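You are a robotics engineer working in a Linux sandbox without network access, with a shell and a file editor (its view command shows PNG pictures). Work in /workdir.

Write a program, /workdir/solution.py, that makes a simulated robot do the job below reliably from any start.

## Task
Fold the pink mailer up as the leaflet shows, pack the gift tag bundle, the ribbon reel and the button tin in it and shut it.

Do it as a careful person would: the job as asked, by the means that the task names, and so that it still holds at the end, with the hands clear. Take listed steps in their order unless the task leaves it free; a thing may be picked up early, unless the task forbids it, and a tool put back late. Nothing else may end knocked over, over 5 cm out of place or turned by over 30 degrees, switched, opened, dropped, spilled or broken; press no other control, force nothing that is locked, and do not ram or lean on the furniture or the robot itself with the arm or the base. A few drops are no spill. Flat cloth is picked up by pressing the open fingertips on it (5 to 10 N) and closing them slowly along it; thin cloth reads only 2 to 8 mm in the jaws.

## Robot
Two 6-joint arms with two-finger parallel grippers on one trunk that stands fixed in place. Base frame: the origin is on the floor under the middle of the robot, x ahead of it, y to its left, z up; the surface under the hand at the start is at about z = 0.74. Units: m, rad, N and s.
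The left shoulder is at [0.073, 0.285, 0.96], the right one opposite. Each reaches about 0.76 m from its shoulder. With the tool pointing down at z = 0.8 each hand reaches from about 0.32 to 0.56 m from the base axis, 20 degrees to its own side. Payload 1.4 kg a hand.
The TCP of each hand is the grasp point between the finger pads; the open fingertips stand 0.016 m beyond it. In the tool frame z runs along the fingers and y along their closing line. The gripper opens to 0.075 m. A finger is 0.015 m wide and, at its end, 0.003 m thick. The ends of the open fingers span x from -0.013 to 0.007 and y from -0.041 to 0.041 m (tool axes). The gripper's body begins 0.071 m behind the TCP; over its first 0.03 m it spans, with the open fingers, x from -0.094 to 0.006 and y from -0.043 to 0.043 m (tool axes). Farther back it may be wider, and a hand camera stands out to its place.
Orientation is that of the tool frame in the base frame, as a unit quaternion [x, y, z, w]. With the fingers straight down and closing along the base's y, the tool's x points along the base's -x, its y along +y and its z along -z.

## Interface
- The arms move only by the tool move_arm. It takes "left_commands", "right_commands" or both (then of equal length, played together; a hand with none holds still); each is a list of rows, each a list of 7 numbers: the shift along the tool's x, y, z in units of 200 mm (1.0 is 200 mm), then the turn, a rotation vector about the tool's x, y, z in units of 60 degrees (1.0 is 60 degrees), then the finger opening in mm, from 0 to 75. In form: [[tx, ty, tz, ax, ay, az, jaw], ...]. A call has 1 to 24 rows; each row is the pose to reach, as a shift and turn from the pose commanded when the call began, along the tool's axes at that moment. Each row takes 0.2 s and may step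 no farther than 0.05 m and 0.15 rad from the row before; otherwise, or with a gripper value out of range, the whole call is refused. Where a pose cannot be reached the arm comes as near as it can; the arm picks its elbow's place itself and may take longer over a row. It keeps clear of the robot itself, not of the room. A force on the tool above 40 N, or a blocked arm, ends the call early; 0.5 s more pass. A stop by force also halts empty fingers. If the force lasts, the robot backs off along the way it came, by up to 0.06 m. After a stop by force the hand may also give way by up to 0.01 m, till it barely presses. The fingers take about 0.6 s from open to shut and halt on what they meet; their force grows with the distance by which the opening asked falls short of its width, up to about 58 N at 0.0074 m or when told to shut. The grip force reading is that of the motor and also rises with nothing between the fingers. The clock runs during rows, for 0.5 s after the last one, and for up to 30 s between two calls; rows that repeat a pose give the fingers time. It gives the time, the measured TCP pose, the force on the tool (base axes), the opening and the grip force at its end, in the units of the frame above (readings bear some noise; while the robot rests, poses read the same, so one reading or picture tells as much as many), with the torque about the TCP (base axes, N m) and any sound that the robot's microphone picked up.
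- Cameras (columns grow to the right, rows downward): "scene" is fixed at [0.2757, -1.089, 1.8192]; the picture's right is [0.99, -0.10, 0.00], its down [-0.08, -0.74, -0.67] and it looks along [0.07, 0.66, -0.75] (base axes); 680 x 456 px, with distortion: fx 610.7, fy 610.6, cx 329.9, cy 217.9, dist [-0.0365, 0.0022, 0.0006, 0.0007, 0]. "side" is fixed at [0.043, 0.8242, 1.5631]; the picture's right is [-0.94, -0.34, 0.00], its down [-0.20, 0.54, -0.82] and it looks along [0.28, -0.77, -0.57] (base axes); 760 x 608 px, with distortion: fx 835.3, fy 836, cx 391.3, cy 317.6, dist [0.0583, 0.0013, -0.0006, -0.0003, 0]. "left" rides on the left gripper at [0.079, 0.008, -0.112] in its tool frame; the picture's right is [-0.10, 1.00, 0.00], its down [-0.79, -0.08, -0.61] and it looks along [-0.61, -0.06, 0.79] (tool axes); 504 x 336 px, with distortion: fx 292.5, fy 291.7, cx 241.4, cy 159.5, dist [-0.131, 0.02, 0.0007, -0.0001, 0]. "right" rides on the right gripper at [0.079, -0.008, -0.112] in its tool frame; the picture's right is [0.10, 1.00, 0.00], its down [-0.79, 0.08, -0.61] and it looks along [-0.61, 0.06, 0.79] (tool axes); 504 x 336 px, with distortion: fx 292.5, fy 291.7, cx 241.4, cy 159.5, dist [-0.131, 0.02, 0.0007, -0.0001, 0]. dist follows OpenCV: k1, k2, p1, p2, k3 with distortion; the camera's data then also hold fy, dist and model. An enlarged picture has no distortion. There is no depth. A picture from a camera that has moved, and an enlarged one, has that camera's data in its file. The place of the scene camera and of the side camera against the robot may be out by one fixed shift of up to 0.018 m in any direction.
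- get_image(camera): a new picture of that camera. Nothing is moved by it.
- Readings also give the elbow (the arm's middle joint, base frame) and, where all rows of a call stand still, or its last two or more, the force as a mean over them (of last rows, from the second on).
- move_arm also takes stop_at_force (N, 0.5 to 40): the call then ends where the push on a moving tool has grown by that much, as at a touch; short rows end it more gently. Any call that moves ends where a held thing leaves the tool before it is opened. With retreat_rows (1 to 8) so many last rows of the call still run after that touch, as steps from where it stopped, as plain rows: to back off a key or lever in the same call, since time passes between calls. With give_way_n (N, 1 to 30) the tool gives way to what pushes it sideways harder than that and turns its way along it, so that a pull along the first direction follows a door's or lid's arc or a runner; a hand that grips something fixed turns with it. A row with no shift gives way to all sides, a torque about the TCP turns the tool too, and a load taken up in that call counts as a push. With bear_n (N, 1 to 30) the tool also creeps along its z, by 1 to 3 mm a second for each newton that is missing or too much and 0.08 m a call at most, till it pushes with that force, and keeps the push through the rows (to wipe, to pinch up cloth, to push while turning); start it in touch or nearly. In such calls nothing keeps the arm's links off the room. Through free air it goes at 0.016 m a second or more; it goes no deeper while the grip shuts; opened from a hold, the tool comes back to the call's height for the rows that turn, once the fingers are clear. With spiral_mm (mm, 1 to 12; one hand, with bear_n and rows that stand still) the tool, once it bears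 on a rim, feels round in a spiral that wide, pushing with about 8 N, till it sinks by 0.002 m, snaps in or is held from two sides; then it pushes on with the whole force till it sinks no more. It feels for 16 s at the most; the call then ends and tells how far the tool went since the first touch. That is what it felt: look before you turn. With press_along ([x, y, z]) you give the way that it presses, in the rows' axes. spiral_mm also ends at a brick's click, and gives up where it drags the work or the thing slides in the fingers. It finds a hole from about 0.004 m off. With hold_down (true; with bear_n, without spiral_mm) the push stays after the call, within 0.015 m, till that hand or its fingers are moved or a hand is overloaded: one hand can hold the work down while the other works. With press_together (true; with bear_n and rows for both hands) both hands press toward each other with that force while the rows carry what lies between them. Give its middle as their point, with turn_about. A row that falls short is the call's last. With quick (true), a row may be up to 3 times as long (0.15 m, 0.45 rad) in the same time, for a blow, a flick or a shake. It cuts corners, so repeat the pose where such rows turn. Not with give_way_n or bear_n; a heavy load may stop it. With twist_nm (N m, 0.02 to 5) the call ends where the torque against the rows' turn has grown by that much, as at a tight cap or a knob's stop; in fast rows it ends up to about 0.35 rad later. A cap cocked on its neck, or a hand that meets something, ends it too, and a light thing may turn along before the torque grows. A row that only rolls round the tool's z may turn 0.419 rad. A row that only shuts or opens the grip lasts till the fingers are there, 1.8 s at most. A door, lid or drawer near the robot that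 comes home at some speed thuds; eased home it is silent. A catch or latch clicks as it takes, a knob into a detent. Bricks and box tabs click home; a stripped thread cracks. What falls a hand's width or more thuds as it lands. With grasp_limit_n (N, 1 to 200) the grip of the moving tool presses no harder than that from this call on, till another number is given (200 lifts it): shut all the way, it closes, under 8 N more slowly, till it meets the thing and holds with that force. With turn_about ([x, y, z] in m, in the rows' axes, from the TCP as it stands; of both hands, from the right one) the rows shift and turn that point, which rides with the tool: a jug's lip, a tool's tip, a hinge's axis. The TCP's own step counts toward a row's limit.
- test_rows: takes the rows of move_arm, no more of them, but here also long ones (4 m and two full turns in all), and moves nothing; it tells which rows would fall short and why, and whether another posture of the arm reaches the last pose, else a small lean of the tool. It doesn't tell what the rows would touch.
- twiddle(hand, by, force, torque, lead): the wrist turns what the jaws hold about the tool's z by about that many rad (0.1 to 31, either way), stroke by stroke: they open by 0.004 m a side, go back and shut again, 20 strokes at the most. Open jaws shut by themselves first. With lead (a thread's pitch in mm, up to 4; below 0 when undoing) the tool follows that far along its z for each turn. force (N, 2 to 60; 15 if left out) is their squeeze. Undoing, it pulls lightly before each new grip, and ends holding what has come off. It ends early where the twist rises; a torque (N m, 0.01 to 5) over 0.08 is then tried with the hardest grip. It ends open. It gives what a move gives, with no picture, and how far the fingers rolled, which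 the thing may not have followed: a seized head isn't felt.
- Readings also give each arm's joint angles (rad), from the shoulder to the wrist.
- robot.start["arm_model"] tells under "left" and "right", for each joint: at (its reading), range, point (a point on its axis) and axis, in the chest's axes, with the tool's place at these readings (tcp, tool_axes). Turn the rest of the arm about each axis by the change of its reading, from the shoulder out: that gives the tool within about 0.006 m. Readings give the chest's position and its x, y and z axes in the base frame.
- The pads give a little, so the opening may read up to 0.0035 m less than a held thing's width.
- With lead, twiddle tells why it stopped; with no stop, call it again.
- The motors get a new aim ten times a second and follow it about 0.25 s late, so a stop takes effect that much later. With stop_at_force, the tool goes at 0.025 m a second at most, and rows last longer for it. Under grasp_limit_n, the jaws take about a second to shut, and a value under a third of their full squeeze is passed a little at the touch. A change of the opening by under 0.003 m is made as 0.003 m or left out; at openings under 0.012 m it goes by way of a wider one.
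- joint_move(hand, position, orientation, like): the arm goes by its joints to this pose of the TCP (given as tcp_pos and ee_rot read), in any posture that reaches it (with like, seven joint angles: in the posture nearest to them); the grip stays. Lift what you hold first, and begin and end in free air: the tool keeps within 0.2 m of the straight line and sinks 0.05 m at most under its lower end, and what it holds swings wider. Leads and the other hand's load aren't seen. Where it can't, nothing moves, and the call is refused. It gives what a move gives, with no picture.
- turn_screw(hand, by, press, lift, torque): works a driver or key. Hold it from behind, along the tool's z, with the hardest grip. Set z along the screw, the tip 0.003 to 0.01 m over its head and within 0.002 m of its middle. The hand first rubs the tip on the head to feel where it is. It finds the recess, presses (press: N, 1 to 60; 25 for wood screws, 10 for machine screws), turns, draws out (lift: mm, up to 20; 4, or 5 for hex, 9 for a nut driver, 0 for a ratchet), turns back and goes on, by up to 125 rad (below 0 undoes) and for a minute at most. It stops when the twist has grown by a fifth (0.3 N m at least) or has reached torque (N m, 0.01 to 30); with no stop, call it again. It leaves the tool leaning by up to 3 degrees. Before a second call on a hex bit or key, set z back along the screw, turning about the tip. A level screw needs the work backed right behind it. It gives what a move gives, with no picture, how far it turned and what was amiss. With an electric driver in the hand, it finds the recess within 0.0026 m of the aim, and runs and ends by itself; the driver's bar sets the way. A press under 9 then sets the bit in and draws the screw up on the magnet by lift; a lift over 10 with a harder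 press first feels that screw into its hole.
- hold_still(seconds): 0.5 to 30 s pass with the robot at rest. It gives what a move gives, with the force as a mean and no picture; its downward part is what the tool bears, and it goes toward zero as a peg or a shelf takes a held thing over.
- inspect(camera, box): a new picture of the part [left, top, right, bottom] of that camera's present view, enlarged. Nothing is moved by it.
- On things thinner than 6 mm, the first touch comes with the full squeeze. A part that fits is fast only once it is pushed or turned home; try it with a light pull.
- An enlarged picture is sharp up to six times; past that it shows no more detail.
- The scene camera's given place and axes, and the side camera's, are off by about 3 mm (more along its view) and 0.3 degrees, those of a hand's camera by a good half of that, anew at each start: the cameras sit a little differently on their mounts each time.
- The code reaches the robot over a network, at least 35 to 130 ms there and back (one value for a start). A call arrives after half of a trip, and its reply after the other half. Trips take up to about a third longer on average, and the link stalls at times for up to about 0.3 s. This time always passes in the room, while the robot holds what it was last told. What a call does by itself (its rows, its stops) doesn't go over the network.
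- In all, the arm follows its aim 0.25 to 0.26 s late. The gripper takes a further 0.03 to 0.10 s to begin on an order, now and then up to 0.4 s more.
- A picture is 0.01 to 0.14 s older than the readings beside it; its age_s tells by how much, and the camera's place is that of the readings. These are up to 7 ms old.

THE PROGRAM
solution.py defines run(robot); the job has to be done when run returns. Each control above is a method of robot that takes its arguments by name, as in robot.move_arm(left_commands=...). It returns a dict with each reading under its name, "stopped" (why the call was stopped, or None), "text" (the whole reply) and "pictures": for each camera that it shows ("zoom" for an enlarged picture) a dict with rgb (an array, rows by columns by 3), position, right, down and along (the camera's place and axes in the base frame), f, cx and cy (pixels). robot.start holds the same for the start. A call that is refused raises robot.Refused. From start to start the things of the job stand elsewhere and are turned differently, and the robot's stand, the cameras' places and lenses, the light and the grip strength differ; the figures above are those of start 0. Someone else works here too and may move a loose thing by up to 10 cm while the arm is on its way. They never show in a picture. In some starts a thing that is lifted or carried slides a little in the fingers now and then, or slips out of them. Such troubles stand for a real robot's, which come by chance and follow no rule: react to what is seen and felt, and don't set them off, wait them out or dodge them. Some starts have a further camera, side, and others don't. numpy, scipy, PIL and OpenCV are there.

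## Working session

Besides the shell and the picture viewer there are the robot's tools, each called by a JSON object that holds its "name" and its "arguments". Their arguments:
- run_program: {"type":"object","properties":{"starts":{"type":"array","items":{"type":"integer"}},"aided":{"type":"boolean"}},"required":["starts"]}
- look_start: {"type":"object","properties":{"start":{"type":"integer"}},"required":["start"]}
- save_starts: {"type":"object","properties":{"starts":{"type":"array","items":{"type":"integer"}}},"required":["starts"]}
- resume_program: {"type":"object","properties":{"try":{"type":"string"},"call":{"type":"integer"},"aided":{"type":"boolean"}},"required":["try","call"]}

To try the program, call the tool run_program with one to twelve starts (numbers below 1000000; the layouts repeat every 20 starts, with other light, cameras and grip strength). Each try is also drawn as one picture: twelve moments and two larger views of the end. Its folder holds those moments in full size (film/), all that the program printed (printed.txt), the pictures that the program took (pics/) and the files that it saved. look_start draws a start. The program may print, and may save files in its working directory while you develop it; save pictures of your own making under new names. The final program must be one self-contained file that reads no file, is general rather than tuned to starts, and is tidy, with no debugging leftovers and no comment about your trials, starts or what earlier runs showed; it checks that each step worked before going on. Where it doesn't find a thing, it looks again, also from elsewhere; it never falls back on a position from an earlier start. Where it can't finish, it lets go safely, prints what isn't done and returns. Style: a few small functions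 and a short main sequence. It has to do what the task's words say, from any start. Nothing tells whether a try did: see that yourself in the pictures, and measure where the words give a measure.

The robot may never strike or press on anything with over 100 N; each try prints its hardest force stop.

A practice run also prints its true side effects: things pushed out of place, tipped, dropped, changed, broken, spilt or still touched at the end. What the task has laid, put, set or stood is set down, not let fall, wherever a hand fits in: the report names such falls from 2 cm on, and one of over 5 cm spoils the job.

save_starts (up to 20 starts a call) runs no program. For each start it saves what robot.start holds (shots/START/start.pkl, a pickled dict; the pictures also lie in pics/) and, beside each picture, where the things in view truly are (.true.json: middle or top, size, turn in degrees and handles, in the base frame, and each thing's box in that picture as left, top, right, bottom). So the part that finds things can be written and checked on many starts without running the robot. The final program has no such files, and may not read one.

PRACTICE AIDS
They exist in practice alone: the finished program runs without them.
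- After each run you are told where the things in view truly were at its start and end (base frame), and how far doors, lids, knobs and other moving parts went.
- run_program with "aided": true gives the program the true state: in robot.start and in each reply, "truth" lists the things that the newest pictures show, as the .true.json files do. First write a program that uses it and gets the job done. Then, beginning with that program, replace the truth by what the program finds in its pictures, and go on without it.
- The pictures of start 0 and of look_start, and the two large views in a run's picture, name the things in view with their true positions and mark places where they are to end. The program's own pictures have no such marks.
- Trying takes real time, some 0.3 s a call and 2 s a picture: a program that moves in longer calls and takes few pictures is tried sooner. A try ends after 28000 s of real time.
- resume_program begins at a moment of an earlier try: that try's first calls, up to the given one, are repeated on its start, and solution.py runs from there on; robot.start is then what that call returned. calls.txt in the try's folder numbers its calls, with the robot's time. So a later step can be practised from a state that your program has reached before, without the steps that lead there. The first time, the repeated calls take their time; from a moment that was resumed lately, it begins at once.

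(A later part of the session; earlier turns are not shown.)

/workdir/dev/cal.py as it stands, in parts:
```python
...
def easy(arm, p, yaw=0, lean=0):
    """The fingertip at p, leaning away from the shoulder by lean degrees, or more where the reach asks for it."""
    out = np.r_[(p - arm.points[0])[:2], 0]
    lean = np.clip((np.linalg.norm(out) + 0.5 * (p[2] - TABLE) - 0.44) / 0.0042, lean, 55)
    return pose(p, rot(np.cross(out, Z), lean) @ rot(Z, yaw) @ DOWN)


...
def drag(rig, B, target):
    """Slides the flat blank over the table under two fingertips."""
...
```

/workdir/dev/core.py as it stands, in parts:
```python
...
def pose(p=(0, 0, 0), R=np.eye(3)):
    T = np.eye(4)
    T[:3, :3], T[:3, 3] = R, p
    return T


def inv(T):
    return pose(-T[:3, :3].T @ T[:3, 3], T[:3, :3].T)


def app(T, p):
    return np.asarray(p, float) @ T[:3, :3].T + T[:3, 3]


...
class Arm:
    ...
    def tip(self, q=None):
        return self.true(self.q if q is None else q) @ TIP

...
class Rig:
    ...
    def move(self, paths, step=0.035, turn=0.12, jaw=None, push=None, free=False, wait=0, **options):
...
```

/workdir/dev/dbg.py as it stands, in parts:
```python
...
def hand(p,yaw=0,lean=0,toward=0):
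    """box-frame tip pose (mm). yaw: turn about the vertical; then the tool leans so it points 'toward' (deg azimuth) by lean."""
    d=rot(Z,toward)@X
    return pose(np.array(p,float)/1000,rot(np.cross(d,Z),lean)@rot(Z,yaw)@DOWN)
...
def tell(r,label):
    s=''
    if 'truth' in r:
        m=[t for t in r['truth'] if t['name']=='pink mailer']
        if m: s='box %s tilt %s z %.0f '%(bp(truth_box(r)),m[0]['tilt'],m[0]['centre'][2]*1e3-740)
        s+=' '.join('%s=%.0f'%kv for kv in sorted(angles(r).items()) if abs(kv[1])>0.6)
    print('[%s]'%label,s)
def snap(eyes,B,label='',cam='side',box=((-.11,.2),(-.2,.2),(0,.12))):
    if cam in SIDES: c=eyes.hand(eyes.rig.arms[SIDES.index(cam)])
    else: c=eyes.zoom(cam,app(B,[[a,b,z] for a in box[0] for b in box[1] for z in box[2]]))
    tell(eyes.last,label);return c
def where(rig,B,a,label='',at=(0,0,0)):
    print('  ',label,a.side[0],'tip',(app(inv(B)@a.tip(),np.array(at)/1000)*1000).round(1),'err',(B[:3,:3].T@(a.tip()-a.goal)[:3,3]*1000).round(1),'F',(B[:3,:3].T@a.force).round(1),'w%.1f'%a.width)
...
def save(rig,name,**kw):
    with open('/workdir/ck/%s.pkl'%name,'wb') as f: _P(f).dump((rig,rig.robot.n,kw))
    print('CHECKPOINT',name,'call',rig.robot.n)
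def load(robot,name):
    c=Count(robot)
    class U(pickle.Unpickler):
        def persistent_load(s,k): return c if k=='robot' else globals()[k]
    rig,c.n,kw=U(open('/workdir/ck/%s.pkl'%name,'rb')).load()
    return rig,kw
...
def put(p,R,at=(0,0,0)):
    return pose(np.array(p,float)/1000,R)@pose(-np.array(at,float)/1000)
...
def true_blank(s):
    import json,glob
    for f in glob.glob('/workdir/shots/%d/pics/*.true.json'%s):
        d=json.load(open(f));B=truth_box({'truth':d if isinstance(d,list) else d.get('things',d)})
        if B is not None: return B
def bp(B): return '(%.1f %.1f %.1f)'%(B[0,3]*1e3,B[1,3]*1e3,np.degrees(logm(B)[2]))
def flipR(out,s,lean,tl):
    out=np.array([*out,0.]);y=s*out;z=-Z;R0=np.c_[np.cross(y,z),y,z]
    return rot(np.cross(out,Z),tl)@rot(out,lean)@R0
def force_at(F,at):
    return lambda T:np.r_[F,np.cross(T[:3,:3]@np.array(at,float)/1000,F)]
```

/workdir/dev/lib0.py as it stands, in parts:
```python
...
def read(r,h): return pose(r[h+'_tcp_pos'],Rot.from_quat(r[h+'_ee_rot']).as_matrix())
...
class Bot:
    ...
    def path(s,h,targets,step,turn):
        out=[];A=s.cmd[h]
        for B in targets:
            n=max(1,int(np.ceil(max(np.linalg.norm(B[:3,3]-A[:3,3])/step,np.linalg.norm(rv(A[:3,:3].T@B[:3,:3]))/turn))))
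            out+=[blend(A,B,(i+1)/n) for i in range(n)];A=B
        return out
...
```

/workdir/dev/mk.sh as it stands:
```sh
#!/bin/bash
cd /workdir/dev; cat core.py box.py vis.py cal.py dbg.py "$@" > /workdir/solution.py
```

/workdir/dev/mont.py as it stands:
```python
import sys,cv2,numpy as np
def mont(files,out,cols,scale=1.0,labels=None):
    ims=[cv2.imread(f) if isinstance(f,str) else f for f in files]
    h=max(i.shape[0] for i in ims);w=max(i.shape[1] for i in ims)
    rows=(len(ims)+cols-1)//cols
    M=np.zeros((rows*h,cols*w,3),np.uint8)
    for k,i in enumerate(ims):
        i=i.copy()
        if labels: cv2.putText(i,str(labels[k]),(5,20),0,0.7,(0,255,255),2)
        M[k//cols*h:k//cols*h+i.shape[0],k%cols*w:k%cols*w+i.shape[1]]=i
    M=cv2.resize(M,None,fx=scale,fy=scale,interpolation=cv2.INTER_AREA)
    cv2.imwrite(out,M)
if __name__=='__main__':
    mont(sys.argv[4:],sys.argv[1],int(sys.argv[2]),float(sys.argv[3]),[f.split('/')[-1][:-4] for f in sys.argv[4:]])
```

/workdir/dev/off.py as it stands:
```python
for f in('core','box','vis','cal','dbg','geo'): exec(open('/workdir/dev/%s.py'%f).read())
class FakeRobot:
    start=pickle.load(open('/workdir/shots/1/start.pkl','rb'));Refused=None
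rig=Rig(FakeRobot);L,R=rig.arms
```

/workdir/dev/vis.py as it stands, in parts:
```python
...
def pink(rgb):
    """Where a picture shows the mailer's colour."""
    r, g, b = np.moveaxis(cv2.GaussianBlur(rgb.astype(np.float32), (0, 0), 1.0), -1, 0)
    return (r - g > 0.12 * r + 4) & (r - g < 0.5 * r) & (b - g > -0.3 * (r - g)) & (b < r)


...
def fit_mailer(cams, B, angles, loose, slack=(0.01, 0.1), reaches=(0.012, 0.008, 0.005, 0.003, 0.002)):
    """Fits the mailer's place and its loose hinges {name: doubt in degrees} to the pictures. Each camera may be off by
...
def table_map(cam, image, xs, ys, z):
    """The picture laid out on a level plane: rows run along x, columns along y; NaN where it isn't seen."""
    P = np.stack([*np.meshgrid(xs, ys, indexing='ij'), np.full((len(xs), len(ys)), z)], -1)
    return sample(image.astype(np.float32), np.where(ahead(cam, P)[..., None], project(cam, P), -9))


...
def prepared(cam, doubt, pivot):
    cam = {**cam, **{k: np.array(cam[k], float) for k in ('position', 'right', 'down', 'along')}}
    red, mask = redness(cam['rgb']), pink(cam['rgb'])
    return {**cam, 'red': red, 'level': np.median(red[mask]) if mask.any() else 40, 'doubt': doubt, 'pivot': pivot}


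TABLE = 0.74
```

{"name": "resume_program", "arguments": {"try": "020_start1", "call": 30, "aided": true}}

```text
start 1: the program ran to its end; ended at 54 s after 14 calls; force stops 0; side effects: none; picture: runs/022_start1/film.png
truly, at the start (base frame, m): pink mailer middle [0.405, -0.036, 0.741], turned -103.0 degrees; gift tag bundle middle [0.417, 0.226, 0.748], turned -166.0 degrees; pink mailer inside top [0.409, -0.037, 0.743], turned -103.0 degrees; ribbon reel middle [0.456, -0.34, 0.748], turned -132.0 degrees; button tin middle [0.591, -0.317, 0.748], turned 127.0 degrees; pink mailer front wall middle [0.329, -0.019, 0.741], turned to 0.0 degrees (shut 90.0, open 0.0); pink mailer right inner wall middle [0.366, -0.211, 0.741], turned to 0.0 degrees (shut 90.0, open 0.0); pink mailer left front ear middle [0.354, 0.09, 0.741], turned to -0.0 degrees (shut 90.0, open 0.0); pink mailer right wall top middle [0.372, -0.183, 0.741], turned to -0.0 degrees (shut 90.0, open 0.0); pink mailer right outer wall middle [0.379, -0.154, 0.741], turned to -0.0 degrees (shut 90.0, open 0.0); pink mailer right front ear middle [0.306, -0.129, 0.741], turned to -0.0 degrees (shut 90.0, open 0.0); pink mailer left outer wall middle [0.431, 0.081, 0.741], turned to -0.0 degrees (shut 90.0, open 0.0); pink mailer right back ear middle [0.455, -0.163, 0.741], turned to 0.0 degrees (shut 90.0, open 0.0); pink mailer left wall top middle [0.437, 0.11, 0.741], turned to -0.0 degrees (shut 90.0, open 0.0); pink mailer left inner wall middle [0.444, 0.138, 0.741], turned to -0.0 degrees (shut 90.0, open 0.0); pink mailer right lid wing middle [0.534, -0.169, 0.741], turned to 0.0 degrees (shut 90.0, open 0.0)
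truly, at the end (base frame, m): pink mailer middle [0.414, 0.006, 0.742], turned -91.0 degrees; gift tag bundle middle [0.417, 0.233, 0.748], turned -175.0 degrees; pink mailer inside top [0.418, 0.006, 0.743], turned -91.0 degrees; ribbon reel middle [0.456, -0.34, 0.748], turned -132.0 degrees; button tin middle [0.591, -0.317, 0.748], turned 127.0 degrees; pink mailer front wall middle [0.336, 0.008, 0.742], turned to 0.1 degrees (shut 90.0, open 0.0); pink mailer right front ear middle [0.336, -0.105, 0.742], turned to 0.2 degrees (shut 90.0, open 0.0); pink mailer right outer wall middle [0.413, -0.114, 0.742], turned to 0.2 degrees (shut 90.0, open 0.0); pink mailer right wall top middle [0.412, -0.143, 0.742], turned to 0.3 degrees (shut 90.0, open 0.0); pink mailer back wall middle [0.492, 0.005, 0.741], turned to 0.1 degrees (shut 90.0, open 0.0); pink mailer right inner wall middle [0.412, -0.172, 0.742], turned to 0.2 degrees (shut 90.0, open 0.0); pink mailer right back ear middle [0.489, -0.107, 0.742], turned to 0.1 degrees (shut 90.0, open 0.0); pink mailer left front ear middle [0.339, 0.12, 0.742], turned to 0.2 degrees (shut 90.0, open 0.0); pink mailer left outer wall middle [0.416, 0.126, 0.742], turned to 0.1 degrees (shut 90.0, open 0.0); pink mailer left inner wall middle [0.417, 0.185, 0.742], turned to 0.0 degrees (shut 90.0, open 0.0); pink mailer left wall top middle [0.416, 0.156, 0.742], turned to 0.1 degrees (shut 90.0, open 0.0)
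truly, parts that move: pink mailer front wall turns from 90 (shut) to 0 (open) degrees: 0 at the start, 0 to 0.1 on the way, 0.1 at the end; pink mailer right inner wall turns from 90 (shut) to 0 (open) degrees: 0 at the start, 0 to 0.2 on the way, 0.2 at the end; pink mailer left front ear turns from 90 (shut) to 0 (open) degrees: -0 at the start, -0 to 0.2 on the way, 0.2 at the end; pink mailer right wall top turns from 90 (shut) to 0 (open) degrees: -0 at the start, -0 to 0.4 on the way, 0.3 at the end; pink mailer right outer wall turns from 90 (shut) to 0 (open) degrees: -0 at the start, -0 to 0.3 on the way, 0.2 at the end; pink mailer right front ear turns from 90 (shut) to 0 (open) degrees: -0 at the start, -0 to 0.2 on the way, 0.2 at the end; pink mailer left outer wall turns from 90 (shut) to 0 (open) degrees: -0 at the start, -0 to 0.1 on the way, 0.1 at the end; pink mailer right back ear turns from 90 (shut) to 0 (open) degrees: 0 at the start, 0 to 0.1 on the way, 0.1 at the end
   hover r tip [-36.4 -38.6  13.6] err [-0.4  1.1 -0.3] F [-4.  -3.6  2. ] w75.0
      outer [-111.1  -39.3    7.2] grip 0.0 dq [ 0.2  1.1 -0.8  1.6 -0.5  0.2]
[hover] box (422.0 6.0 0.0) tilt 0 z 2 
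CHECKPOINT p0 call 35
   touch r tip [-34.5 -38.5   9.5] err [1.5 1.6 7.4] F [-1.3 -3.1 10.7] w75.0
      outer [-109.2  -38.4    2.8] grip 0.0 dq [ 0.1  2.4  1.  -2.8  0.3  0. ]
   press r tip [-46.6 -41.   -2.3] err [-10.3  -0.2  -2.3] F [ 2.9 -0.2 26.4] w74.4
      outer [-121.   -39.4   -5. ] grip 0.1 dq [0.2 7.2 4.2 7.2 0.2 0.4]
   squeeze r tip [-52.7 -41.6  -0.7] err [-13.4  -1.   -0.2] F [-1.4 -1.1 25.3] w61.6
      outer [-114.3  -40.3   -1.7] grip 7.9 dq [-0.2  6.9  3.1  5.3  1.5 -1.2]
[squeeze] box (419.0 6.0 0.0) tilt 0 z 1 
   up r tip [-47.3 -40.4  -0.3] err [ 13.3  -0.4 -21.5] F [-4.6 -2.6 18.8] w0.0
      outer [-47.3 -40.4  -0.3] grip 44.6 dq [-0.   6.2  1.  -5.4  5.  -3.2]
[up] box (414.0 6.0 -1.0) tilt 0 z 1 
   open r tip [-48.8 -38.6   8.9] err [-11.    2.    8.8] F [ 9.4  3.3 -1.6] w75.0
      outer [-104.6  -37.3   59. ] grip 0.0 dq [ 0.3 -2.3  1.3 -1.5  1.2  0.8]
[rel] box (414.0 6.0 -1.0) tilt 0 z 2 
CHECKPOINT p1 call 44
```

```bash
cd /workdir; ls runs/022_start1/pics; python dev/mont.py /tmp/m.png 2 1.5 $(ls runs/022_start1/pics/*_right.png | tail -2)
```

```text
037_right.json
037_right.png
043_right.json
043_right.png
047_right.json
047_right.png
050_zoom.json
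050_zoom.png
053_zoom.json
053_zoom.png
```

View /tmp/m.png

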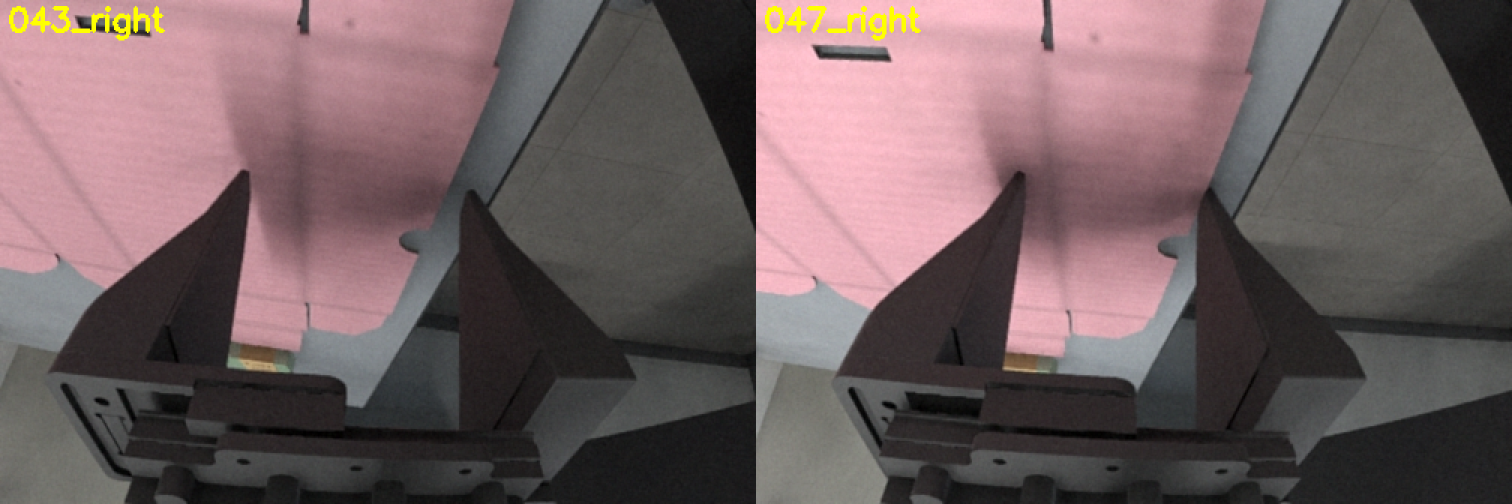

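```bash
cd /workdir; cat runs/022_start1/calls.txt | tail -16 | cut -c1-150; cat > dev/f2.py <<'E'
def run(robot):
    rig,kw=load(robot,'p0');B=kw['B'];eyes=kw['eyes'];L,R=rig.arms;RB=B[:3,:3]
    lean=-22
    at=lambda w:[5,-w/2,0]
    P=lambda z,tl,w:B@put([-36,-40,z],flipR((-1,0),1,lean,tl),at(w))
    def rep(l,w):
        where(rig,B,R,l,at(R.width));print('      outer',(app(inv(B)@R.tip(),[.005,R.width/2000,0])*1000).round(1),'grip',rig.reply['right_gripper_force'],'dq',np.degrees(R.qc-R.q).round(1))
    def close(l): tell(rig.robot.inspect(camera='right',box=[260,90,350,150]),l)
    N=16
    rig.move({R:P(2,-5,75)},step=0.006);rep('touch',75);close('touch')
    rig.move({R:P(2,-5,75)},push={R:force_at(-N*Z,at(75))});rep('press',75);close('press')
    rig.move({R:P(2,-5,68)},push={R:force_at(-N*Z,at(68))},jaw={R:0},wait=3,grasp_limit_n=10);rep('squeeze',68);close('sq')
    for t in(-2,0,3):
        rig.move({R:P(2,t,68)},push={R:force_at(-N*Z,at(66))});rep(t,64);close(t)
E
dev/mk.sh f2.py
```

```text
29 36.1 s get_image
30 36.4 s get_image
31 38.8 s move_arm
32 39.8 s move_arm
33 40.8 s move_arm
34 41.8 s move_arm
35 41.9 s get_image
36 42.9 s move_arm
37 44.1 s move_arm
38 45.6 s move_arm
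39 45.6 s get_image
40 50.5 s move_arm
41 50.6 s inspect
42 52.2 s move_arm
43 53.4 s move_arm
44 53.5 s inspect
```

{"name": "resume_program", "arguments": {"try": "022_start1", "call": 35, "aided": true}}

```text
start 1: the program ran to its end; ended at 48 s after 12 calls; force stops 0; side effects: mailer is still touched; mailer front is still touched; picture: runs/023_start1/film.png
truly, at the start (base frame, m): pink mailer middle [0.405, -0.036, 0.741], turned -103.0 degrees; gift tag bundle middle [0.417, 0.226, 0.748], turned -166.0 degrees; pink mailer inside top [0.409, -0.037, 0.743], turned -103.0 degrees; ribbon reel middle [0.456, -0.34, 0.748], turned -132.0 degrees; button tin middle [0.591, -0.317, 0.748], turned 127.0 degrees; pink mailer front wall middle [0.329, -0.019, 0.741], turned to 0.0 degrees (shut 90.0, open 0.0); pink mailer right inner wall middle [0.366, -0.211, 0.741], turned to 0.0 degrees (shut 90.0, open 0.0); pink mailer left front ear middle [0.354, 0.09, 0.741], turned to -0.0 degrees (shut 90.0, open 0.0); pink mailer right wall top middle [0.372, -0.183, 0.741], turned to -0.0 degrees (shut 90.0, open 0.0); pink mailer right outer wall middle [0.379, -0.154, 0.741], turned to -0.0 degrees (shut 90.0, open 0.0); pink mailer right front ear middle [0.306, -0.129, 0.741], turned to -0.0 degrees (shut 90.0, open 0.0); pink mailer left outer wall middle [0.431, 0.081, 0.741], turned to -0.0 degrees (shut 90.0, open 0.0); pink mailer right back ear middle [0.455, -0.163, 0.741], turned to 0.0 degrees (shut 90.0, open 0.0); pink mailer left wall top middle [0.437, 0.11, 0.741], turned to -0.0 degrees (shut 90.0, open 0.0); pink mailer left inner wall middle [0.444, 0.138, 0.741], turned to -0.0 degrees (shut 90.0, open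 0.0); pink mailer right lid wing middle [0.534, -0.169, 0.741], turned to 0.0 degrees (shut 90.0, open 0.0)
truly, at the end (base frame, m): pink mailer middle [0.419, 0.007, 0.741], turned -90.0 degrees; gift tag bundle middle [0.417, 0.232, 0.748], turned -175.0 degrees; pink mailer inside top [0.423, 0.006, 0.743], turned -90.0 degrees; ribbon reel middle [0.456, -0.34, 0.748], turned -132.0 degrees; button tin middle [0.591, -0.317, 0.748], turned 127.0 degrees; pink mailer front wall middle [0.342, 0.007, 0.745], turned to 7.3 degrees (shut 90.0, open 0.0); pink mailer right front ear middle [0.342, -0.105, 0.745], turned to 0.1 degrees (shut 90.0, open 0.0); pink mailer right outer wall middle [0.418, -0.113, 0.742], turned to 0.3 degrees (shut 90.0, open 0.0); pink mailer right wall top middle [0.418, -0.143, 0.742], turned to 0.3 degrees (shut 90.0, open 0.0); pink mailer right inner wall middle [0.418, -0.172, 0.742], turned to 0.2 degrees (shut 90.0, open 0.0); pink mailer left front ear middle [0.344, 0.119, 0.745], turned to 0.1 degrees (shut 90.0, open 0.0); pink mailer back wall middle [0.498, 0.006, 0.742], turned to 0.0 degrees (shut 90.0, open 0.0); pink mailer right back ear middle [0.495, -0.106, 0.742], turned to 0.1 degrees (shut 90.0, open 0.0); pink mailer left outer wall middle [0.42, 0.127, 0.742], turned to 0.1 degrees (shut 90.0, open 0.0); pink mailer left inner wall middle [0.421, 0.185, 0.742], turned to 0.1 degrees (shut 90.0, open 0.0); pink mailer left wall top middle [0.421, 0.156, 0.742], turned to 0.1 degrees (shut 90.0, open 0.0)
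truly, parts that move: pink mailer front wall turns from 90 (shut) to 0 (open) degrees: 0 at the start, 0 to 7.3 on the way, 7.3 at the end; pink mailer right inner wall turns from 90 (shut) to 0 (open) degrees: 0 at the start, 0 to 0.2 on the way, 0.2 at the end; pink mailer left front ear turns from 90 (shut) to 0 (open) degrees: -0 at the start, -0 to 0.1 on the way, 0.1 at the end; pink mailer right wall top turns from 90 (shut) to 0 (open) degrees: -0 at the start, -0 to 0.4 on the way, 0.3 at the end; pink mailer right outer wall turns from 90 (shut) to 0 (open) degrees: -0 at the start, -0 to 0.3 on the way, 0.3 at the end; pink mailer right front ear turns from 90 (shut) to 0 (open) degrees: -0 at the start, -0 to 0.1 on the way, 0.1 at the end; pink mailer left outer wall turns from 90 (shut) to 0 (open) degrees: -0 at the start, -0 to 0.1 on the way, 0.1 at the end; pink mailer right back ear turns from 90 (shut) to 0 (open) degrees: 0 at the start, 0 to 0.1 on the way, 0.1 at the end
   touch r tip [-36.9 -40.1   8.8] err [-0.9 -0.2  6.9] F [-2.5 -2.6 11.1] w75.0
      outer [-111.6  -40.3    2.5] grip 0.1 dq [ 0.1  2.4  0.9 -3.4  0.3  0.2]
[touch] box (422.0 6.0 0.0) tilt 0 z 2 
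   press r tip [-44.3 -41.9   2.3] err [-8. -1.  2.] F [ 1.6 -1.7 24.4] w74.6
      outer [-118.8  -40.    -1. ] grip 0.0 dq [0.2 6.7 3.3 4.6 0.3 0.7]
[press] box (422.0 6.0 0.0) tilt 0 z 2 
   squeeze r tip [-50.6 -41.1   1.6] err [-10.6  -0.5   1.8] F [-3.5 -2.7 25.1] w60.0
      outer [-110.6  -39.9   -0.1] grip 8.3 dq [-0.2  6.4  2.7  3.   1.3 -1.5]
[sq] box (419.0 6.0 -1.0) tilt 0 z 1 
   -2 r tip [-51.1 -43.1   1. ] err [-10.9  -2.5   0.3] F [-5.  -1.4 21.8] w60.0
      outer [-111.1  -41.9    1.5] grip 8.2 dq [-0.8  6.4  2.2  5.9 -2.  -1.9]
[-2] box (419.0 6.0 -1.0) tilt 0 z 1 fr=2
   0 r tip [-50.8 -43.1   1.3] err [-10.5  -2.6   0.5] F [-4.9 -1.3 21.7] w59.8
      outer [-110.5  -42.2    3.8] grip 7.0 dq [-0.8  6.3  2.4  5.  -1.6 -1.8]
[0] box (419.0 6.0 -1.0) tilt 0 z 1 fr=4
   3 r tip [-50.  -43.2   1.6] err [-9.7 -2.9  0.2] F [-5.3 -0.8 20.5] w59.6
      outer [-109.4  -42.6    6.7] grip 6.1 dq [-0.8  6.3  2.   4.4 -1.1 -1.7]
[3] box (419.0 7.0 0.0) tilt 0 z 1 fr=7
```

```bash
cd /workdir; python dev/mont.py /tmp/m.png 3 0.8 $(ls runs/023_start1/pics/*_zoom.png | tail -6)
```

```text
(no output)
```

View /tmp/m.png

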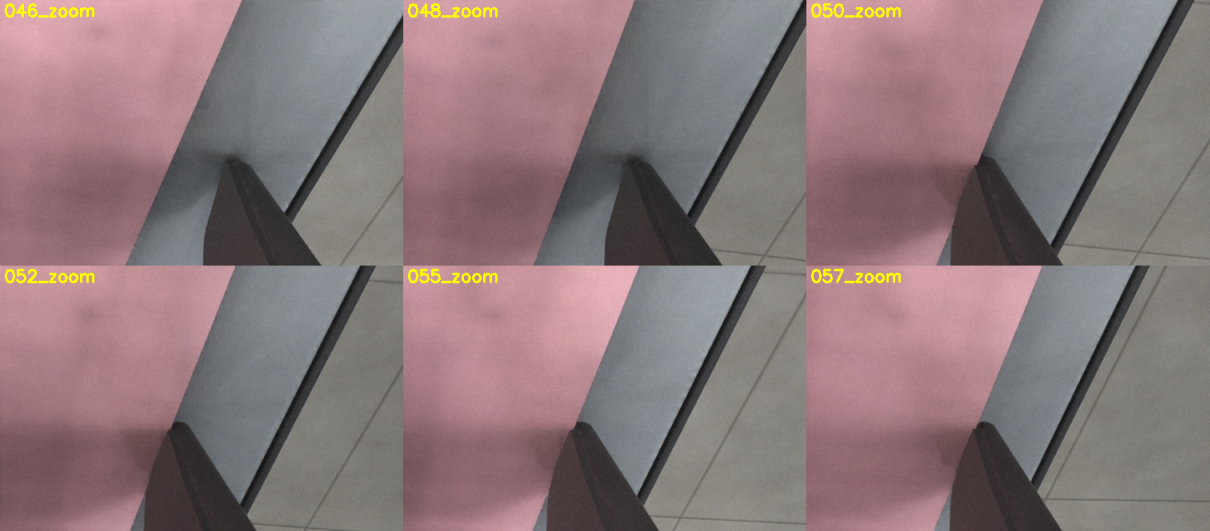

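```bash
cd /workdir; cat > dev/f2.py <<'E'
def run(robot):
    rig,kw=load(robot,'p0');B=kw['B'];eyes=kw['eyes'];L,R=rig.arms;RB=B[:3,:3]
    lean=-22
    at=lambda w:[5,-w/2,0]
    P=lambda z,tl,w:B@put([-36,-40,z],flipR((-1,0),1,lean,tl),at(w))
    def rep(l,w):
        where(rig,B,R,l,at(R.width));print('      outer',(app(inv(B)@R.tip(),[.005,R.width/2000,0])*1000).round(1),'grip',rig.reply['right_gripper_force'],'dq',np.degrees(R.qc-R.q).round(1))
    def close(l): snap(eyes,B,l,'right')
    N=18
    rig.move({R:P(2,-5,75)},step=0.006)
    rig.move({R:P(2,-5,75)},push={R:force_at(-N*Z,at(75))});rep('press',75);close('press')
    rig.move({R:P(2,-5,68)},push={R:force_at(-N*Z,at(68))},jaw={R:0},wait=3,grasp_limit_n=14);rep('squeeze',68)
    for ts in((-4,-3,-2,0,3,6,10),(14,18,22,26),(30,34,38)):
        rig.move({R:[P(2,t,66-t*.13) for t in ts]},push={R:force_at(-N*Z,at(66))});rep(ts[-1],64);close(ts[-1])
    rig.move({R:P(2,38,75)},jaw={R:75},wait=2);rep('open',75)
    rig.move({R:P(60,25,75)})
    snap(eyes,B,'rel','side')
    save(rig,'p1',B=B,eyes=eyes)
E
dev/mk.sh f2.py
```

```text
(no output)
```

{"name": "resume_program", "arguments": {"try": "022_start1", "call": 35, "aided": true}}

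```text
start 1: the program ran to its end; ended at 54 s after 13 calls; force stops 1, the hardest at 40 N; side effects: none; picture: runs/024_start1/film.png
truly, at the start (base frame, m): pink mailer middle [0.405, -0.036, 0.741], turned -103.0 degrees; gift tag bundle middle [0.417, 0.226, 0.748], turned -166.0 degrees; pink mailer inside top [0.409, -0.037, 0.743], turned -103.0 degrees; ribbon reel middle [0.456, -0.34, 0.748], turned -132.0 degrees; button tin middle [0.591, -0.317, 0.748], turned 127.0 degrees; pink mailer front wall middle [0.329, -0.019, 0.741], turned to 0.0 degrees (shut 90.0, open 0.0); pink mailer right inner wall middle [0.366, -0.211, 0.741], turned to 0.0 degrees (shut 90.0, open 0.0); pink mailer left front ear middle [0.354, 0.09, 0.741], turned to -0.0 degrees (shut 90.0, open 0.0); pink mailer right wall top middle [0.372, -0.183, 0.741], turned to -0.0 degrees (shut 90.0, open 0.0); pink mailer right outer wall middle [0.379, -0.154, 0.741], turned to -0.0 degrees (shut 90.0, open 0.0); pink mailer right front ear middle [0.306, -0.129, 0.741], turned to -0.0 degrees (shut 90.0, open 0.0); pink mailer left outer wall middle [0.431, 0.081, 0.741], turned to -0.0 degrees (shut 90.0, open 0.0); pink mailer right back ear middle [0.455, -0.163, 0.741], turned to 0.0 degrees (shut 90.0, open 0.0); pink mailer left wall top middle [0.437, 0.11, 0.741], turned to -0.0 degrees (shut 90.0, open 0.0); pink mailer left inner wall middle [0.444, 0.138, 0.741], turned to -0.0 degrees (shut 90.0, open 0.0); pink mailer right lid wing middle [0.534, -0.169, 0.741], turned to 0.0 degrees (shut 90.0, open 0.0)
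truly, at the end (base frame, m): pink mailer middle [0.413, 0.006, 0.742], turned -91.0 degrees; gift tag bundle middle [0.417, 0.233, 0.748], turned -175.0 degrees; pink mailer inside top [0.417, 0.006, 0.743], turned -91.0 degrees; ribbon reel middle [0.456, -0.34, 0.748], turned -132.0 degrees; button tin middle [0.591, -0.317, 0.748], turned 127.0 degrees; pink mailer front wall middle [0.335, 0.007, 0.742], turned to 0.2 degrees (shut 90.0, open 0.0); pink mailer right front ear middle [0.334, -0.105, 0.742], turned to 0.2 degrees (shut 90.0, open 0.0); pink mailer right outer wall middle [0.411, -0.114, 0.742], turned to 0.3 degrees (shut 90.0, open 0.0); pink mailer right wall top middle [0.41, -0.144, 0.742], turned to 0.3 degrees (shut 90.0, open 0.0); pink mailer back wall middle [0.491, 0.005, 0.742], turned to -0.0 degrees (shut 90.0, open 0.0); pink mailer right inner wall middle [0.41, -0.173, 0.742], turned to 0.2 degrees (shut 90.0, open 0.0); pink mailer right back ear middle [0.487, -0.108, 0.742], turned to 0.1 degrees (shut 90.0, open 0.0); pink mailer left front ear middle [0.338, 0.119, 0.742], turned to 0.2 degrees (shut 90.0, open 0.0); pink mailer left outer wall middle [0.414, 0.126, 0.742], turned to 0.2 degrees (shut 90.0, open 0.0); pink mailer left inner wall middle [0.415, 0.185, 0.742], turned to 0.1 degrees (shut 90.0, open 0.0); pink mailer left wall top middle [0.415, 0.156, 0.742], turned to 0.1 degrees (shut 90.0, open 0.0)
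truly, parts that move: pink mailer front wall turns from 90 (shut) to 0 (open) degrees: 0 at the start, 0 to 13.2 on the way, 0.2 at the end; pink mailer right inner wall turns from 90 (shut) to 0 (open) degrees: 0 at the start, 0 to 0.2 on the way, 0.2 at the end; pink mailer left front ear turns from 90 (shut) to 0 (open) degrees: -0 at the start, -0 to 0.2 on the way, 0.2 at the end; pink mailer right wall top turns from 90 (shut) to 0 (open) degrees: -0 at the start, -0 to 0.4 on the way, 0.3 at the end; pink mailer right outer wall turns from 90 (shut) to 0 (open) degrees: -0 at the start, -0 to 0.3 on the way, 0.3 at the end; pink mailer right front ear turns from 90 (shut) to 0 (open) degrees: -0 at the start, -0 to 0.2 on the way, 0.2 at the end; pink mailer left outer wall turns from 90 (shut) to 0 (open) degrees: -0 at the start, -0 to 0.3 on the way, 0.2 at the end; pink mailer right back ear turns from 90 (shut) to 0 (open) degrees: 0 at the start, 0 to 0.1 on the way, 0.1 at the end
   press r tip [-46.8 -43.9  -1.2] err [-10.4  -2.7  -1.1] F [ 0.5 -1.6 27.7] w74.6
      outer [-121.3  -41.5   -3.5] grip 0.1 dq [0.3 6.9 3.6 5.5 0.3 0.5]
[press] box (422.0 6.0 0.0) tilt 0 z 2 
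   squeeze r tip [-52.7 -42.5  -0.5] err [-12.6  -1.8  -0.1] F [-4.1 -2.5 27. ] w60.0
      outer [-112.7  -41.    -1.7] grip 14.9 dq [-0.1  6.9  2.8  4.1  1.3 -1.5]
   10 r tip [-48.7 -43.8   1.3] err [-9.7 -3.7 -0.5] F [-4.3 -1.2 22.5] w59.2
      outer [-106.6  -43.6   13.3] grip 10.7 dq [-0.8  7.   1.8  2.5  0.6 -2. ]
[10] box (419.0 7.0 -1.0) tilt 0 z 1 
   26 r tip [-48.  -43.8   1.2] err [ 1.5 -3.9 -7.6] F [-3.3 -2.1 18.3] w32.2
      outer [-77.1 -44.1  15.1] grip 0.0 dq [-0.1  6.1  1.6 -2.8  3.3 -2.4]
[26] box (417.0 7.0 -1.0) tilt 0 z 1 
STOP stopped in row 3 (right hand): the force on the tool passed its limit at 40 N (the readings are from after the stop); the commanded pose is now the measured one []
   38 r tip [-51.1 -42.    5.9] err [  8.8  -2.  -14.8] F [8.2 4.  2.9] w0.0
      outer [-51.1 -42.    5.9] grip 32.5 dq [0. 0. 0. 0. 0. 0.]
[38] box (413.0 6.0 -1.0) tilt 0 z 2 
   open r tip [-48.4 -40.8   8.5] err [-11.1  -0.3   7.7] F [ 8.9  4.  -0.9] w74.8
      outer [-105.1  -39.8   57.2] grip 0.1 dq [ 0.2 -1.1 -0.6  0.2  0.3  0.8]
[rel] box (413.0 6.0 -1.0) tilt 0 z 2 
CHECKPOINT p1 call 48
```

```bash
cd /workdir
cat > /tmp/t.py <<'E'
exec(open('dev/off.py').read())
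import sys;sys.path.insert(0,'dev');from mont import mont
ims=[]
for s in range(20):
    st=pickle.load(open('shots/%d/start.pkl'%s,'rb'));Bt=true_blank(s)
    xs,ys=np.arange(.1,.5,.001),np.arange(-.55,.45,.004);o=[]
    for k,c in st['pictures'].items():
        c=prepared(c,0,0)
        g=table_map(c,np.log(c['rgb'].astype(np.float32).mean(2)+10),xs,ys,TABLE);p=table_map(c,pink(c['rgb']),xs,ys,TABLE)
        d=np.nan_to_num(g[6:]-g[:-6]).clip(0,.5)*(np.nan_to_num(p[6:])<.1)
        sc=d.sum(1);o.append('%s %.0f(%.0f)'%(k,xs[3+sc.argmax()]*1e3,sc.max()))
        if k=='scene': ims.append(np.nan_to_num(table_map(c,c['rgb'][...,::-1],np.arange(.75,.05,-.003),np.arange(.45,-.65,-.003),TABLE)).astype(np.uint8))
    print(s,bp(Bt),o)
mont(ims,'/tmp/m.png',4,1,list(range(20)))
E
python /tmp/t.py
```

```text
0 (334.0 -105.0 -4.0) ['scene 163(41)', 'right 242(27)', 'left 301(8)', 'side 257(33)']
1 (405.0 -36.0 -13.0) ['scene 306(71)', 'right 323(23)', 'left 288(47)', 'side 296(96)']
2 (323.0 -71.0 2.0) ['scene 214(51)', 'right 437(6)', 'left 266(7)', 'side 211(95)']
3 (390.0 101.0 1.0) ['scene 249(82)', 'right 258(13)', 'left 361(3)', 'side 280(79)']
4 (348.0 -109.0 -4.0) ['scene 150(55)', 'right 245(12)', 'left 258(10)', 'side 251(57)']
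5 (342.0 -164.0 33.0) ['scene 142(61)', 'right 339(2)', 'left 200(10)', 'side 198(99)']
6 (325.0 -115.0 13.0) ['scene 212(83)', 'right 336(8)', 'left 401(5)', 'side 196(111)']
7 (439.0 -230.0 -9.0) ['scene 305(114)', 'right 300(54)', 'left 295(33)', 'side 303(114)']
8 (397.0 -25.0 10.0) ['scene 294(77)', 'right 308(25)', 'left 298(69)', 'side 296(69)']
9 (492.0 74.0 -44.0) ['scene 368(98)', 'right 351(58)', 'left 355(29)', 'side 371(74)']
10 (298.0 -41.0 -8.0) ['scene 195(60)', 'right 459(4)', 'left 480(6)', 'side 189(84)']
11 (339.0 -37.0 8.0) ['scene 252(72)', 'right 435(2)', 'left 420(1)', 'side 250(78)']
12 (432.0 24.0 23.0) ['scene 283(97)', 'right 303(7)', 'left 361(3)', 'side 298(94)']
13 (382.0 0.0 -28.0) ['scene 251(95)', 'right 354(4)', 'left 443(5)', 'side 242(101)']
14 (426.0 -118.0 10.0) ['scene 305(90)', 'right 309(24)', 'left 283(48)', 'side 292(104)']
15 (335.0 102.0 10.0) ['scene 240(69)', 'right 248(47)', 'left 267(18)', 'side 109(69)']
16 (388.0 -94.0 -1.0) ['scene 250(79)', 'right 263(17)', 'left 251(24)', 'side 249(76)']
17 (398.0 20.0 -16.0) ['scene 144(50)', 'right 298(73)', 'left 312(15)', 'side 290(74)']
18 (274.0 33.0 16.0) ['scene 194(28)', 'right 480(2)', 'left 268(3)', 'side 155(85)']
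19 (366.0 72.0 1.0) ['scene 253(100)', 'right 252(14)', 'left 432(3)', 'side 260(77)']
```

View /tmp/m.png

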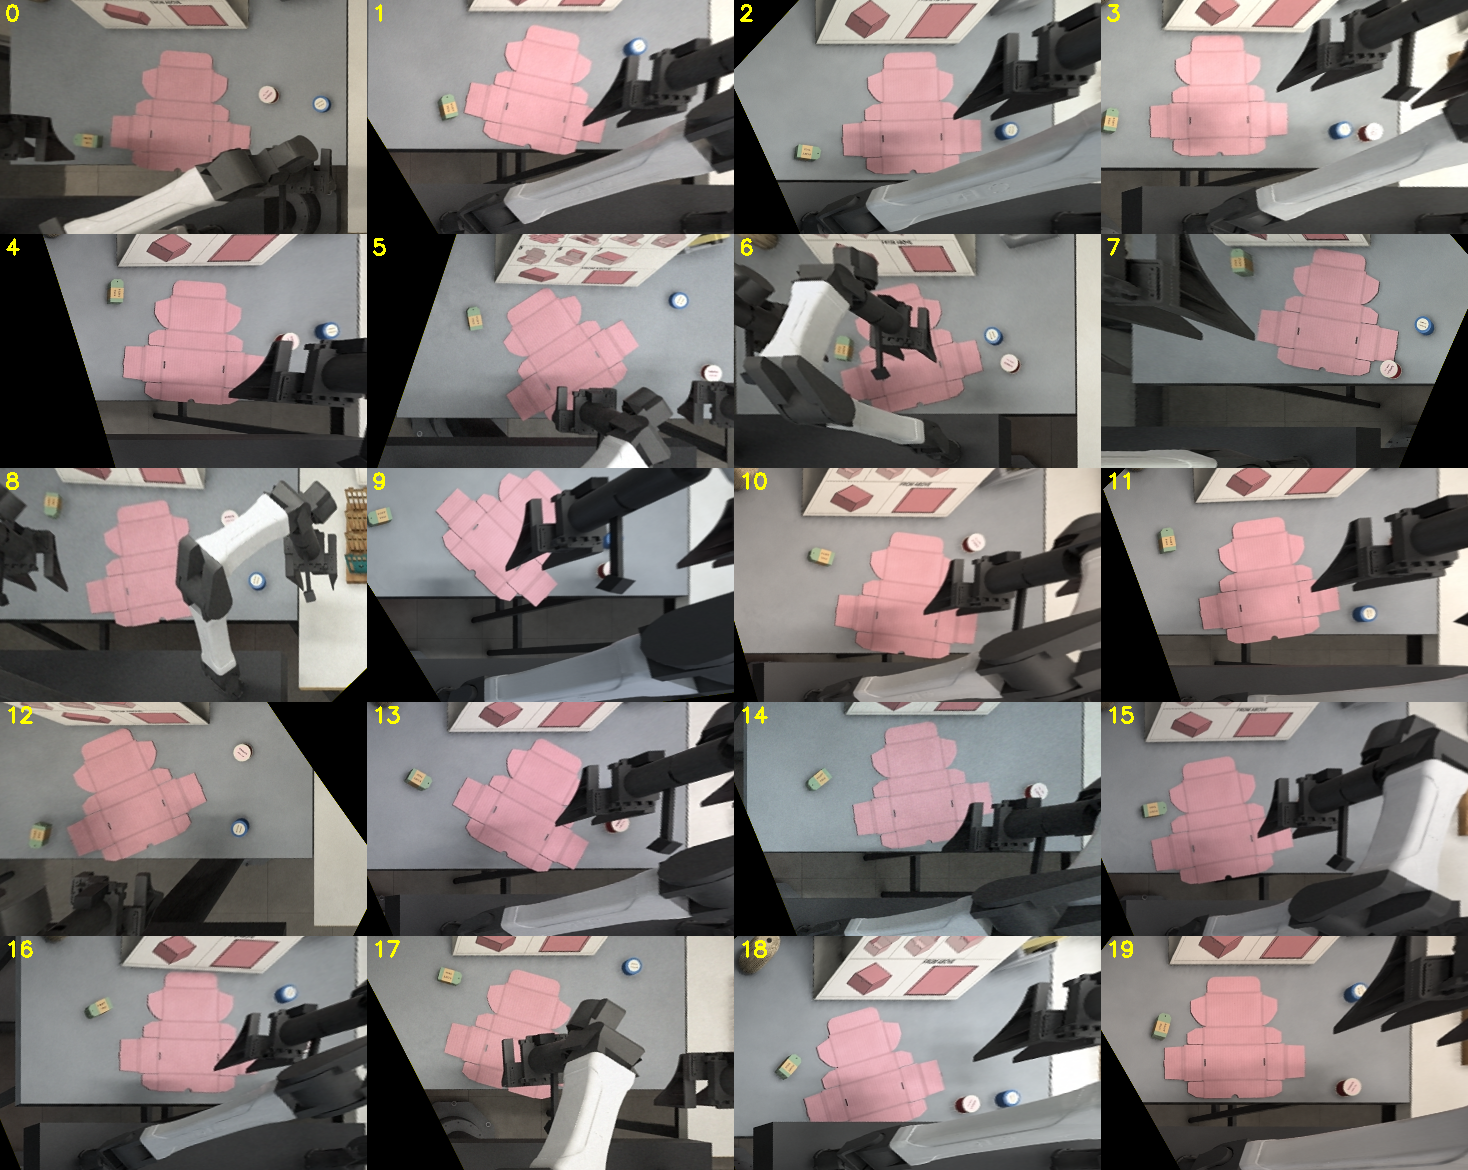

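```bash
cd /workdir
cat >> dev/dbg.py <<'E'
def locate(eyes,B,ang,loose,arms,slack=(.02,.1),reaches=(0.03,0.02,0.012,0.008,0.005,0.003,0.002),label=''):
    cams=[eyes.hand(a) for a in arms]
    B,ang,sh,info,share=fit_mailer(cams,B,ang,loose,slack,reaches)
    print('   fit',bp(B),{k:round(ang[k],1) for k in loose},np.sum([(0,1),*share.values()],0));tell(eyes.last,label)
    return B,ang
E
cat > dev/f3.py <<'E'
def run(robot):
    rig,kw=load(robot,'std405');B=kw['B'];eyes=kw['eyes'];L,R=rig.arms
    B=drag(rig,B,pose([.345,0,TABLE]));print(bp(B))
    rig.move({a:easy(a,B[:3,3]+[-.02,.11*a.sign,.09],-30*a.sign,15) for a in rig.arms},free=True)
    B,_=locate(eyes,B,{},{},rig.arms)
    save(rig,'o0',B=B,eyes=eyes)
    RB=B[:3,:3]
    lean=-22
    at=lambda w:[5,-w/2,0]
    P=lambda z,tl,w,back=0:B@put([-49,-35,z],flipR((-1,0),1,lean,tl),at(w))@pose([0,0,-back/1000])
    def rep(l,w):
        where(rig,B,R,l,at(R.width));print('      outer',(app(inv(B)@R.tip(),[.005,R.width/2000,0])*1000).round(1),'grip',rig.reply['right_gripper_force'],'tau',rig.reply['right_wrist_torque'],'dq',np.degrees(R.qc-R.q).round(1))
    def close(l): snap(eyes,B,l,'right')
    rig.move({L:easy(L,np.array([.33,.25,.9])),R:P(5,-38,56,60)},jaw={L:0,R:56},free=True)
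    rig.move({R:P(5,-38,56,10)},free=True,step=.02)
    N=10
    rig.move({R:P(4,-38,56)},step=0.006);rep('touch',56);close('touch')
    rig.move({R:P(4,-38,42)},push={R:force_at(-N*Z,at(42))},jaw={R:0},wait=3,grasp_limit_n=15);rep('squeeze',42);close('sq')
    save(rig,'o1',B=B,eyes=eyes)
    for ts in((-34,-30,-26),(-20,-14,-8),(0,6,12,18)):
        rig.move({R:[P(4,t,R.width) for t in ts]},push={R:force_at(-N*Z,at(R.width))});rep(ts[-1],64);close(ts[-1])
    save(rig,'o2',B=B,eyes=eyes)
E
dev/mk.sh f3.py
```

```text
(no output)
```

{"name": "resume_program", "arguments": {"try": "020_start1", "call": 30, "aided": true}}

```text
start 1: the program ran to its end; ended at 56 s after 20 calls; force stops 0; side effects: mailer on the floor; picture: runs/025_start1/film.png
truly, at the start (base frame, m): pink mailer middle [0.405, -0.036, 0.741], turned -103.0 degrees; gift tag bundle middle [0.417, 0.226, 0.748], turned -166.0 degrees; pink mailer inside top [0.409, -0.037, 0.743], turned -103.0 degrees; ribbon reel middle [0.456, -0.34, 0.748], turned -132.0 degrees; button tin middle [0.591, -0.317, 0.748], turned 127.0 degrees; pink mailer front wall middle [0.329, -0.019, 0.741], turned to 0.0 degrees (shut 90.0, open 0.0); pink mailer right inner wall middle [0.366, -0.211, 0.741], turned to 0.0 degrees (shut 90.0, open 0.0); pink mailer left front ear middle [0.354, 0.09, 0.741], turned to -0.0 degrees (shut 90.0, open 0.0); pink mailer right wall top middle [0.372, -0.183, 0.741], turned to -0.0 degrees (shut 90.0, open 0.0); pink mailer right outer wall middle [0.379, -0.154, 0.741], turned to -0.0 degrees (shut 90.0, open 0.0); pink mailer right front ear middle [0.306, -0.129, 0.741], turned to -0.0 degrees (shut 90.0, open 0.0); pink mailer left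 outer wall middle [0.431, 0.081, 0.741], turned to -0.0 degrees (shut 90.0, open 0.0); pink mailer right back ear middle [0.455, -0.163, 0.741], turned to 0.0 degrees (shut 90.0, open 0.0); pink mailer left wall top middle [0.437, 0.11, 0.741], turned to -0.0 degrees (shut 90.0, open 0.0); pink mailer left inner wall middle [0.444, 0.138, 0.741], turned to -0.0 degrees (shut 90.0, open 0.0); pink mailer right lid wing middle [0.534, -0.169, 0.741], turned to 0.0 degrees (shut 90.0, open 0.0)
truly, at the end (base frame, m): pink mailer middle [0.46, 0.146, 0.002], turned 81.0 degrees; gift tag bundle middle [0.417, 0.232, 0.748], turned -175.0 degrees; ribbon reel middle [0.456, -0.34, 0.748], turned -132.0 degrees; button tin middle [0.591, -0.317, 0.748], turned 127.0 degrees
truly, parts that move: pink mailer front wall turns from 90 (shut) to 0 (open) degrees: 0 at the start, 0 to 0.1 on the way, 0.1 at the end; pink mailer right inner wall turns from 90 (shut) to 0 (open) degrees: 0 at the start, -1 to 0.2 on the way, -1 at the end; pink mailer left front ear turns from 90 (shut) to 0 (open) degrees: -0 at the start, -0 to 0.3 on the way, 0.3 at the end; pink mailer right wall top turns from 90 (shut) to 0 (open) degrees: -0 at the start, -1.3 to 0.4 on the way, -1.3 at the end; pink mailer right outer wall turns from 90 (shut) to 0 (open) degrees: -0 at the start, -1.1 to -0 on the way, -1.1 at the end; pink mailer right front ear turns from 90 (shut) to 0 (open) degrees: -0 at the start, -0 to 1.3 on the way, 1.3 at the end; pink mailer left outer wall turns from 90 (shut) to 0 (open) degrees: -0 at the start, -0.2 to -0 on the way, -0.2 at the end; pink mailer right back ear turns from 90 (shut) to 0 (open) degrees: 0 at the start, 0 to 0.1 on the way, 0.1 at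 the end
(350.5 1.0 1.3)
   fit (356.3 1.3 0.2) {} [509 661]
[] box (369.0 1.0 0.0) tilt 0 z 2 
CHECKPOINT o0 call 38
STOP stopped in row 10 (right hand): the arm was blocked (arm near the robot's body); the commanded pose is now the measured one [('right hand out of reach, approached as far as the arm can', "row 10 (row 10: the arm would meet the robot's body; short by 0.006 m and 0.07 rad)")]
STOP None [('right hand out of reach, approached as far as the arm can', "row 2 (row 2: the arm would meet the robot's body; short by 0.008 m and 0.087 rad)")]
STOP None [('right hand out of reach, approached as far as the arm can', "row 2 (row 2: the arm would meet the robot's body; short by 0.032 m and 0.14 rad)")]
   touch r tip [-59.9 -56.2  28.9] err [-11.4 -19.   26.3] F [ 0.5 -1.2  2.4] w56.4
      outer [-106.1  -51.8   -3.1] grip 0.0 tau [-0.08, 0.14, 0.0] dq [0. 0. 0. 0. 0. 0.]
[touch] box (369.0 1.0 0.0) tilt 0 z 2 
STOP None [('right hand out of reach, approached as far as the arm can', "row 1 (row 1: the arm would meet the robot's body; short by 0.032 m and 0.105 rad)")]
   squeeze r tip [-65.7 -53.8  25.6] err [-15.3 -17.1  23.6] F [ 0.9 -1.3  2.2] w38.4
      outer [-97.  -50.6   3.6] grip 0.1 tau [0.05, 0.1, 0.06] dq [0. 0. 0. 0. 0. 0.]
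[sq] box (376.0 1.0 1.0) tilt 0 z 2 
CHECKPOINT o1 call 44
STOP None [('right hand out of reach, approached as far as the arm can', "row 1 (row 1: the arm would meet the robot's body; short by 0.031 m and 0.122 rad)")]
   -26 r tip [-71.7 -53.2  21.3] err [-14.9 -17.1  18.9] F [ 0.2 -0.5  2.4] w23.6
      outer [-90.9 -51.2   7.8] grip 0.1 tau [0.01, 0.09, 0.04] dq [0. 0. 0. 0. 0. 0.]
[-26] box (382.0 1.0 2.0) tilt 0 z 2 
   -8 r tip [-90.1 -69.5 -20.4] err [-29.2 -34.3 -23.3] F [-4.6 -3.   2.8] w0.0
      outer [-90.1 -69.5 -20.4] grip 0.5 tau [0.07, -0.14, -0.11] dq [-0.7  1.5 -1.5  2.  -2.6 -0.8]
[-8] box (220.0 -56.0 134.0) tilt 79 z -320 Rfrea=1 Rin=-1 Rou=-1 Rto=-1
   18 r tip [-77.7 -61.7 -10.5] err [-28.7 -26.5 -15. ] F [-8.7 -4.3  5.6] w0.0
      outer [-77.7 -61.7 -10.5] grip 0.3 tau [-0.06, -0.07, -0.08] dq [-1.2  2.5 -2.4 -3.3 -0.3 -2.8]
[18] box (460.0 146.0 171.0) tilt 0 z -738 
CHECKPOINT o2 call 50
```

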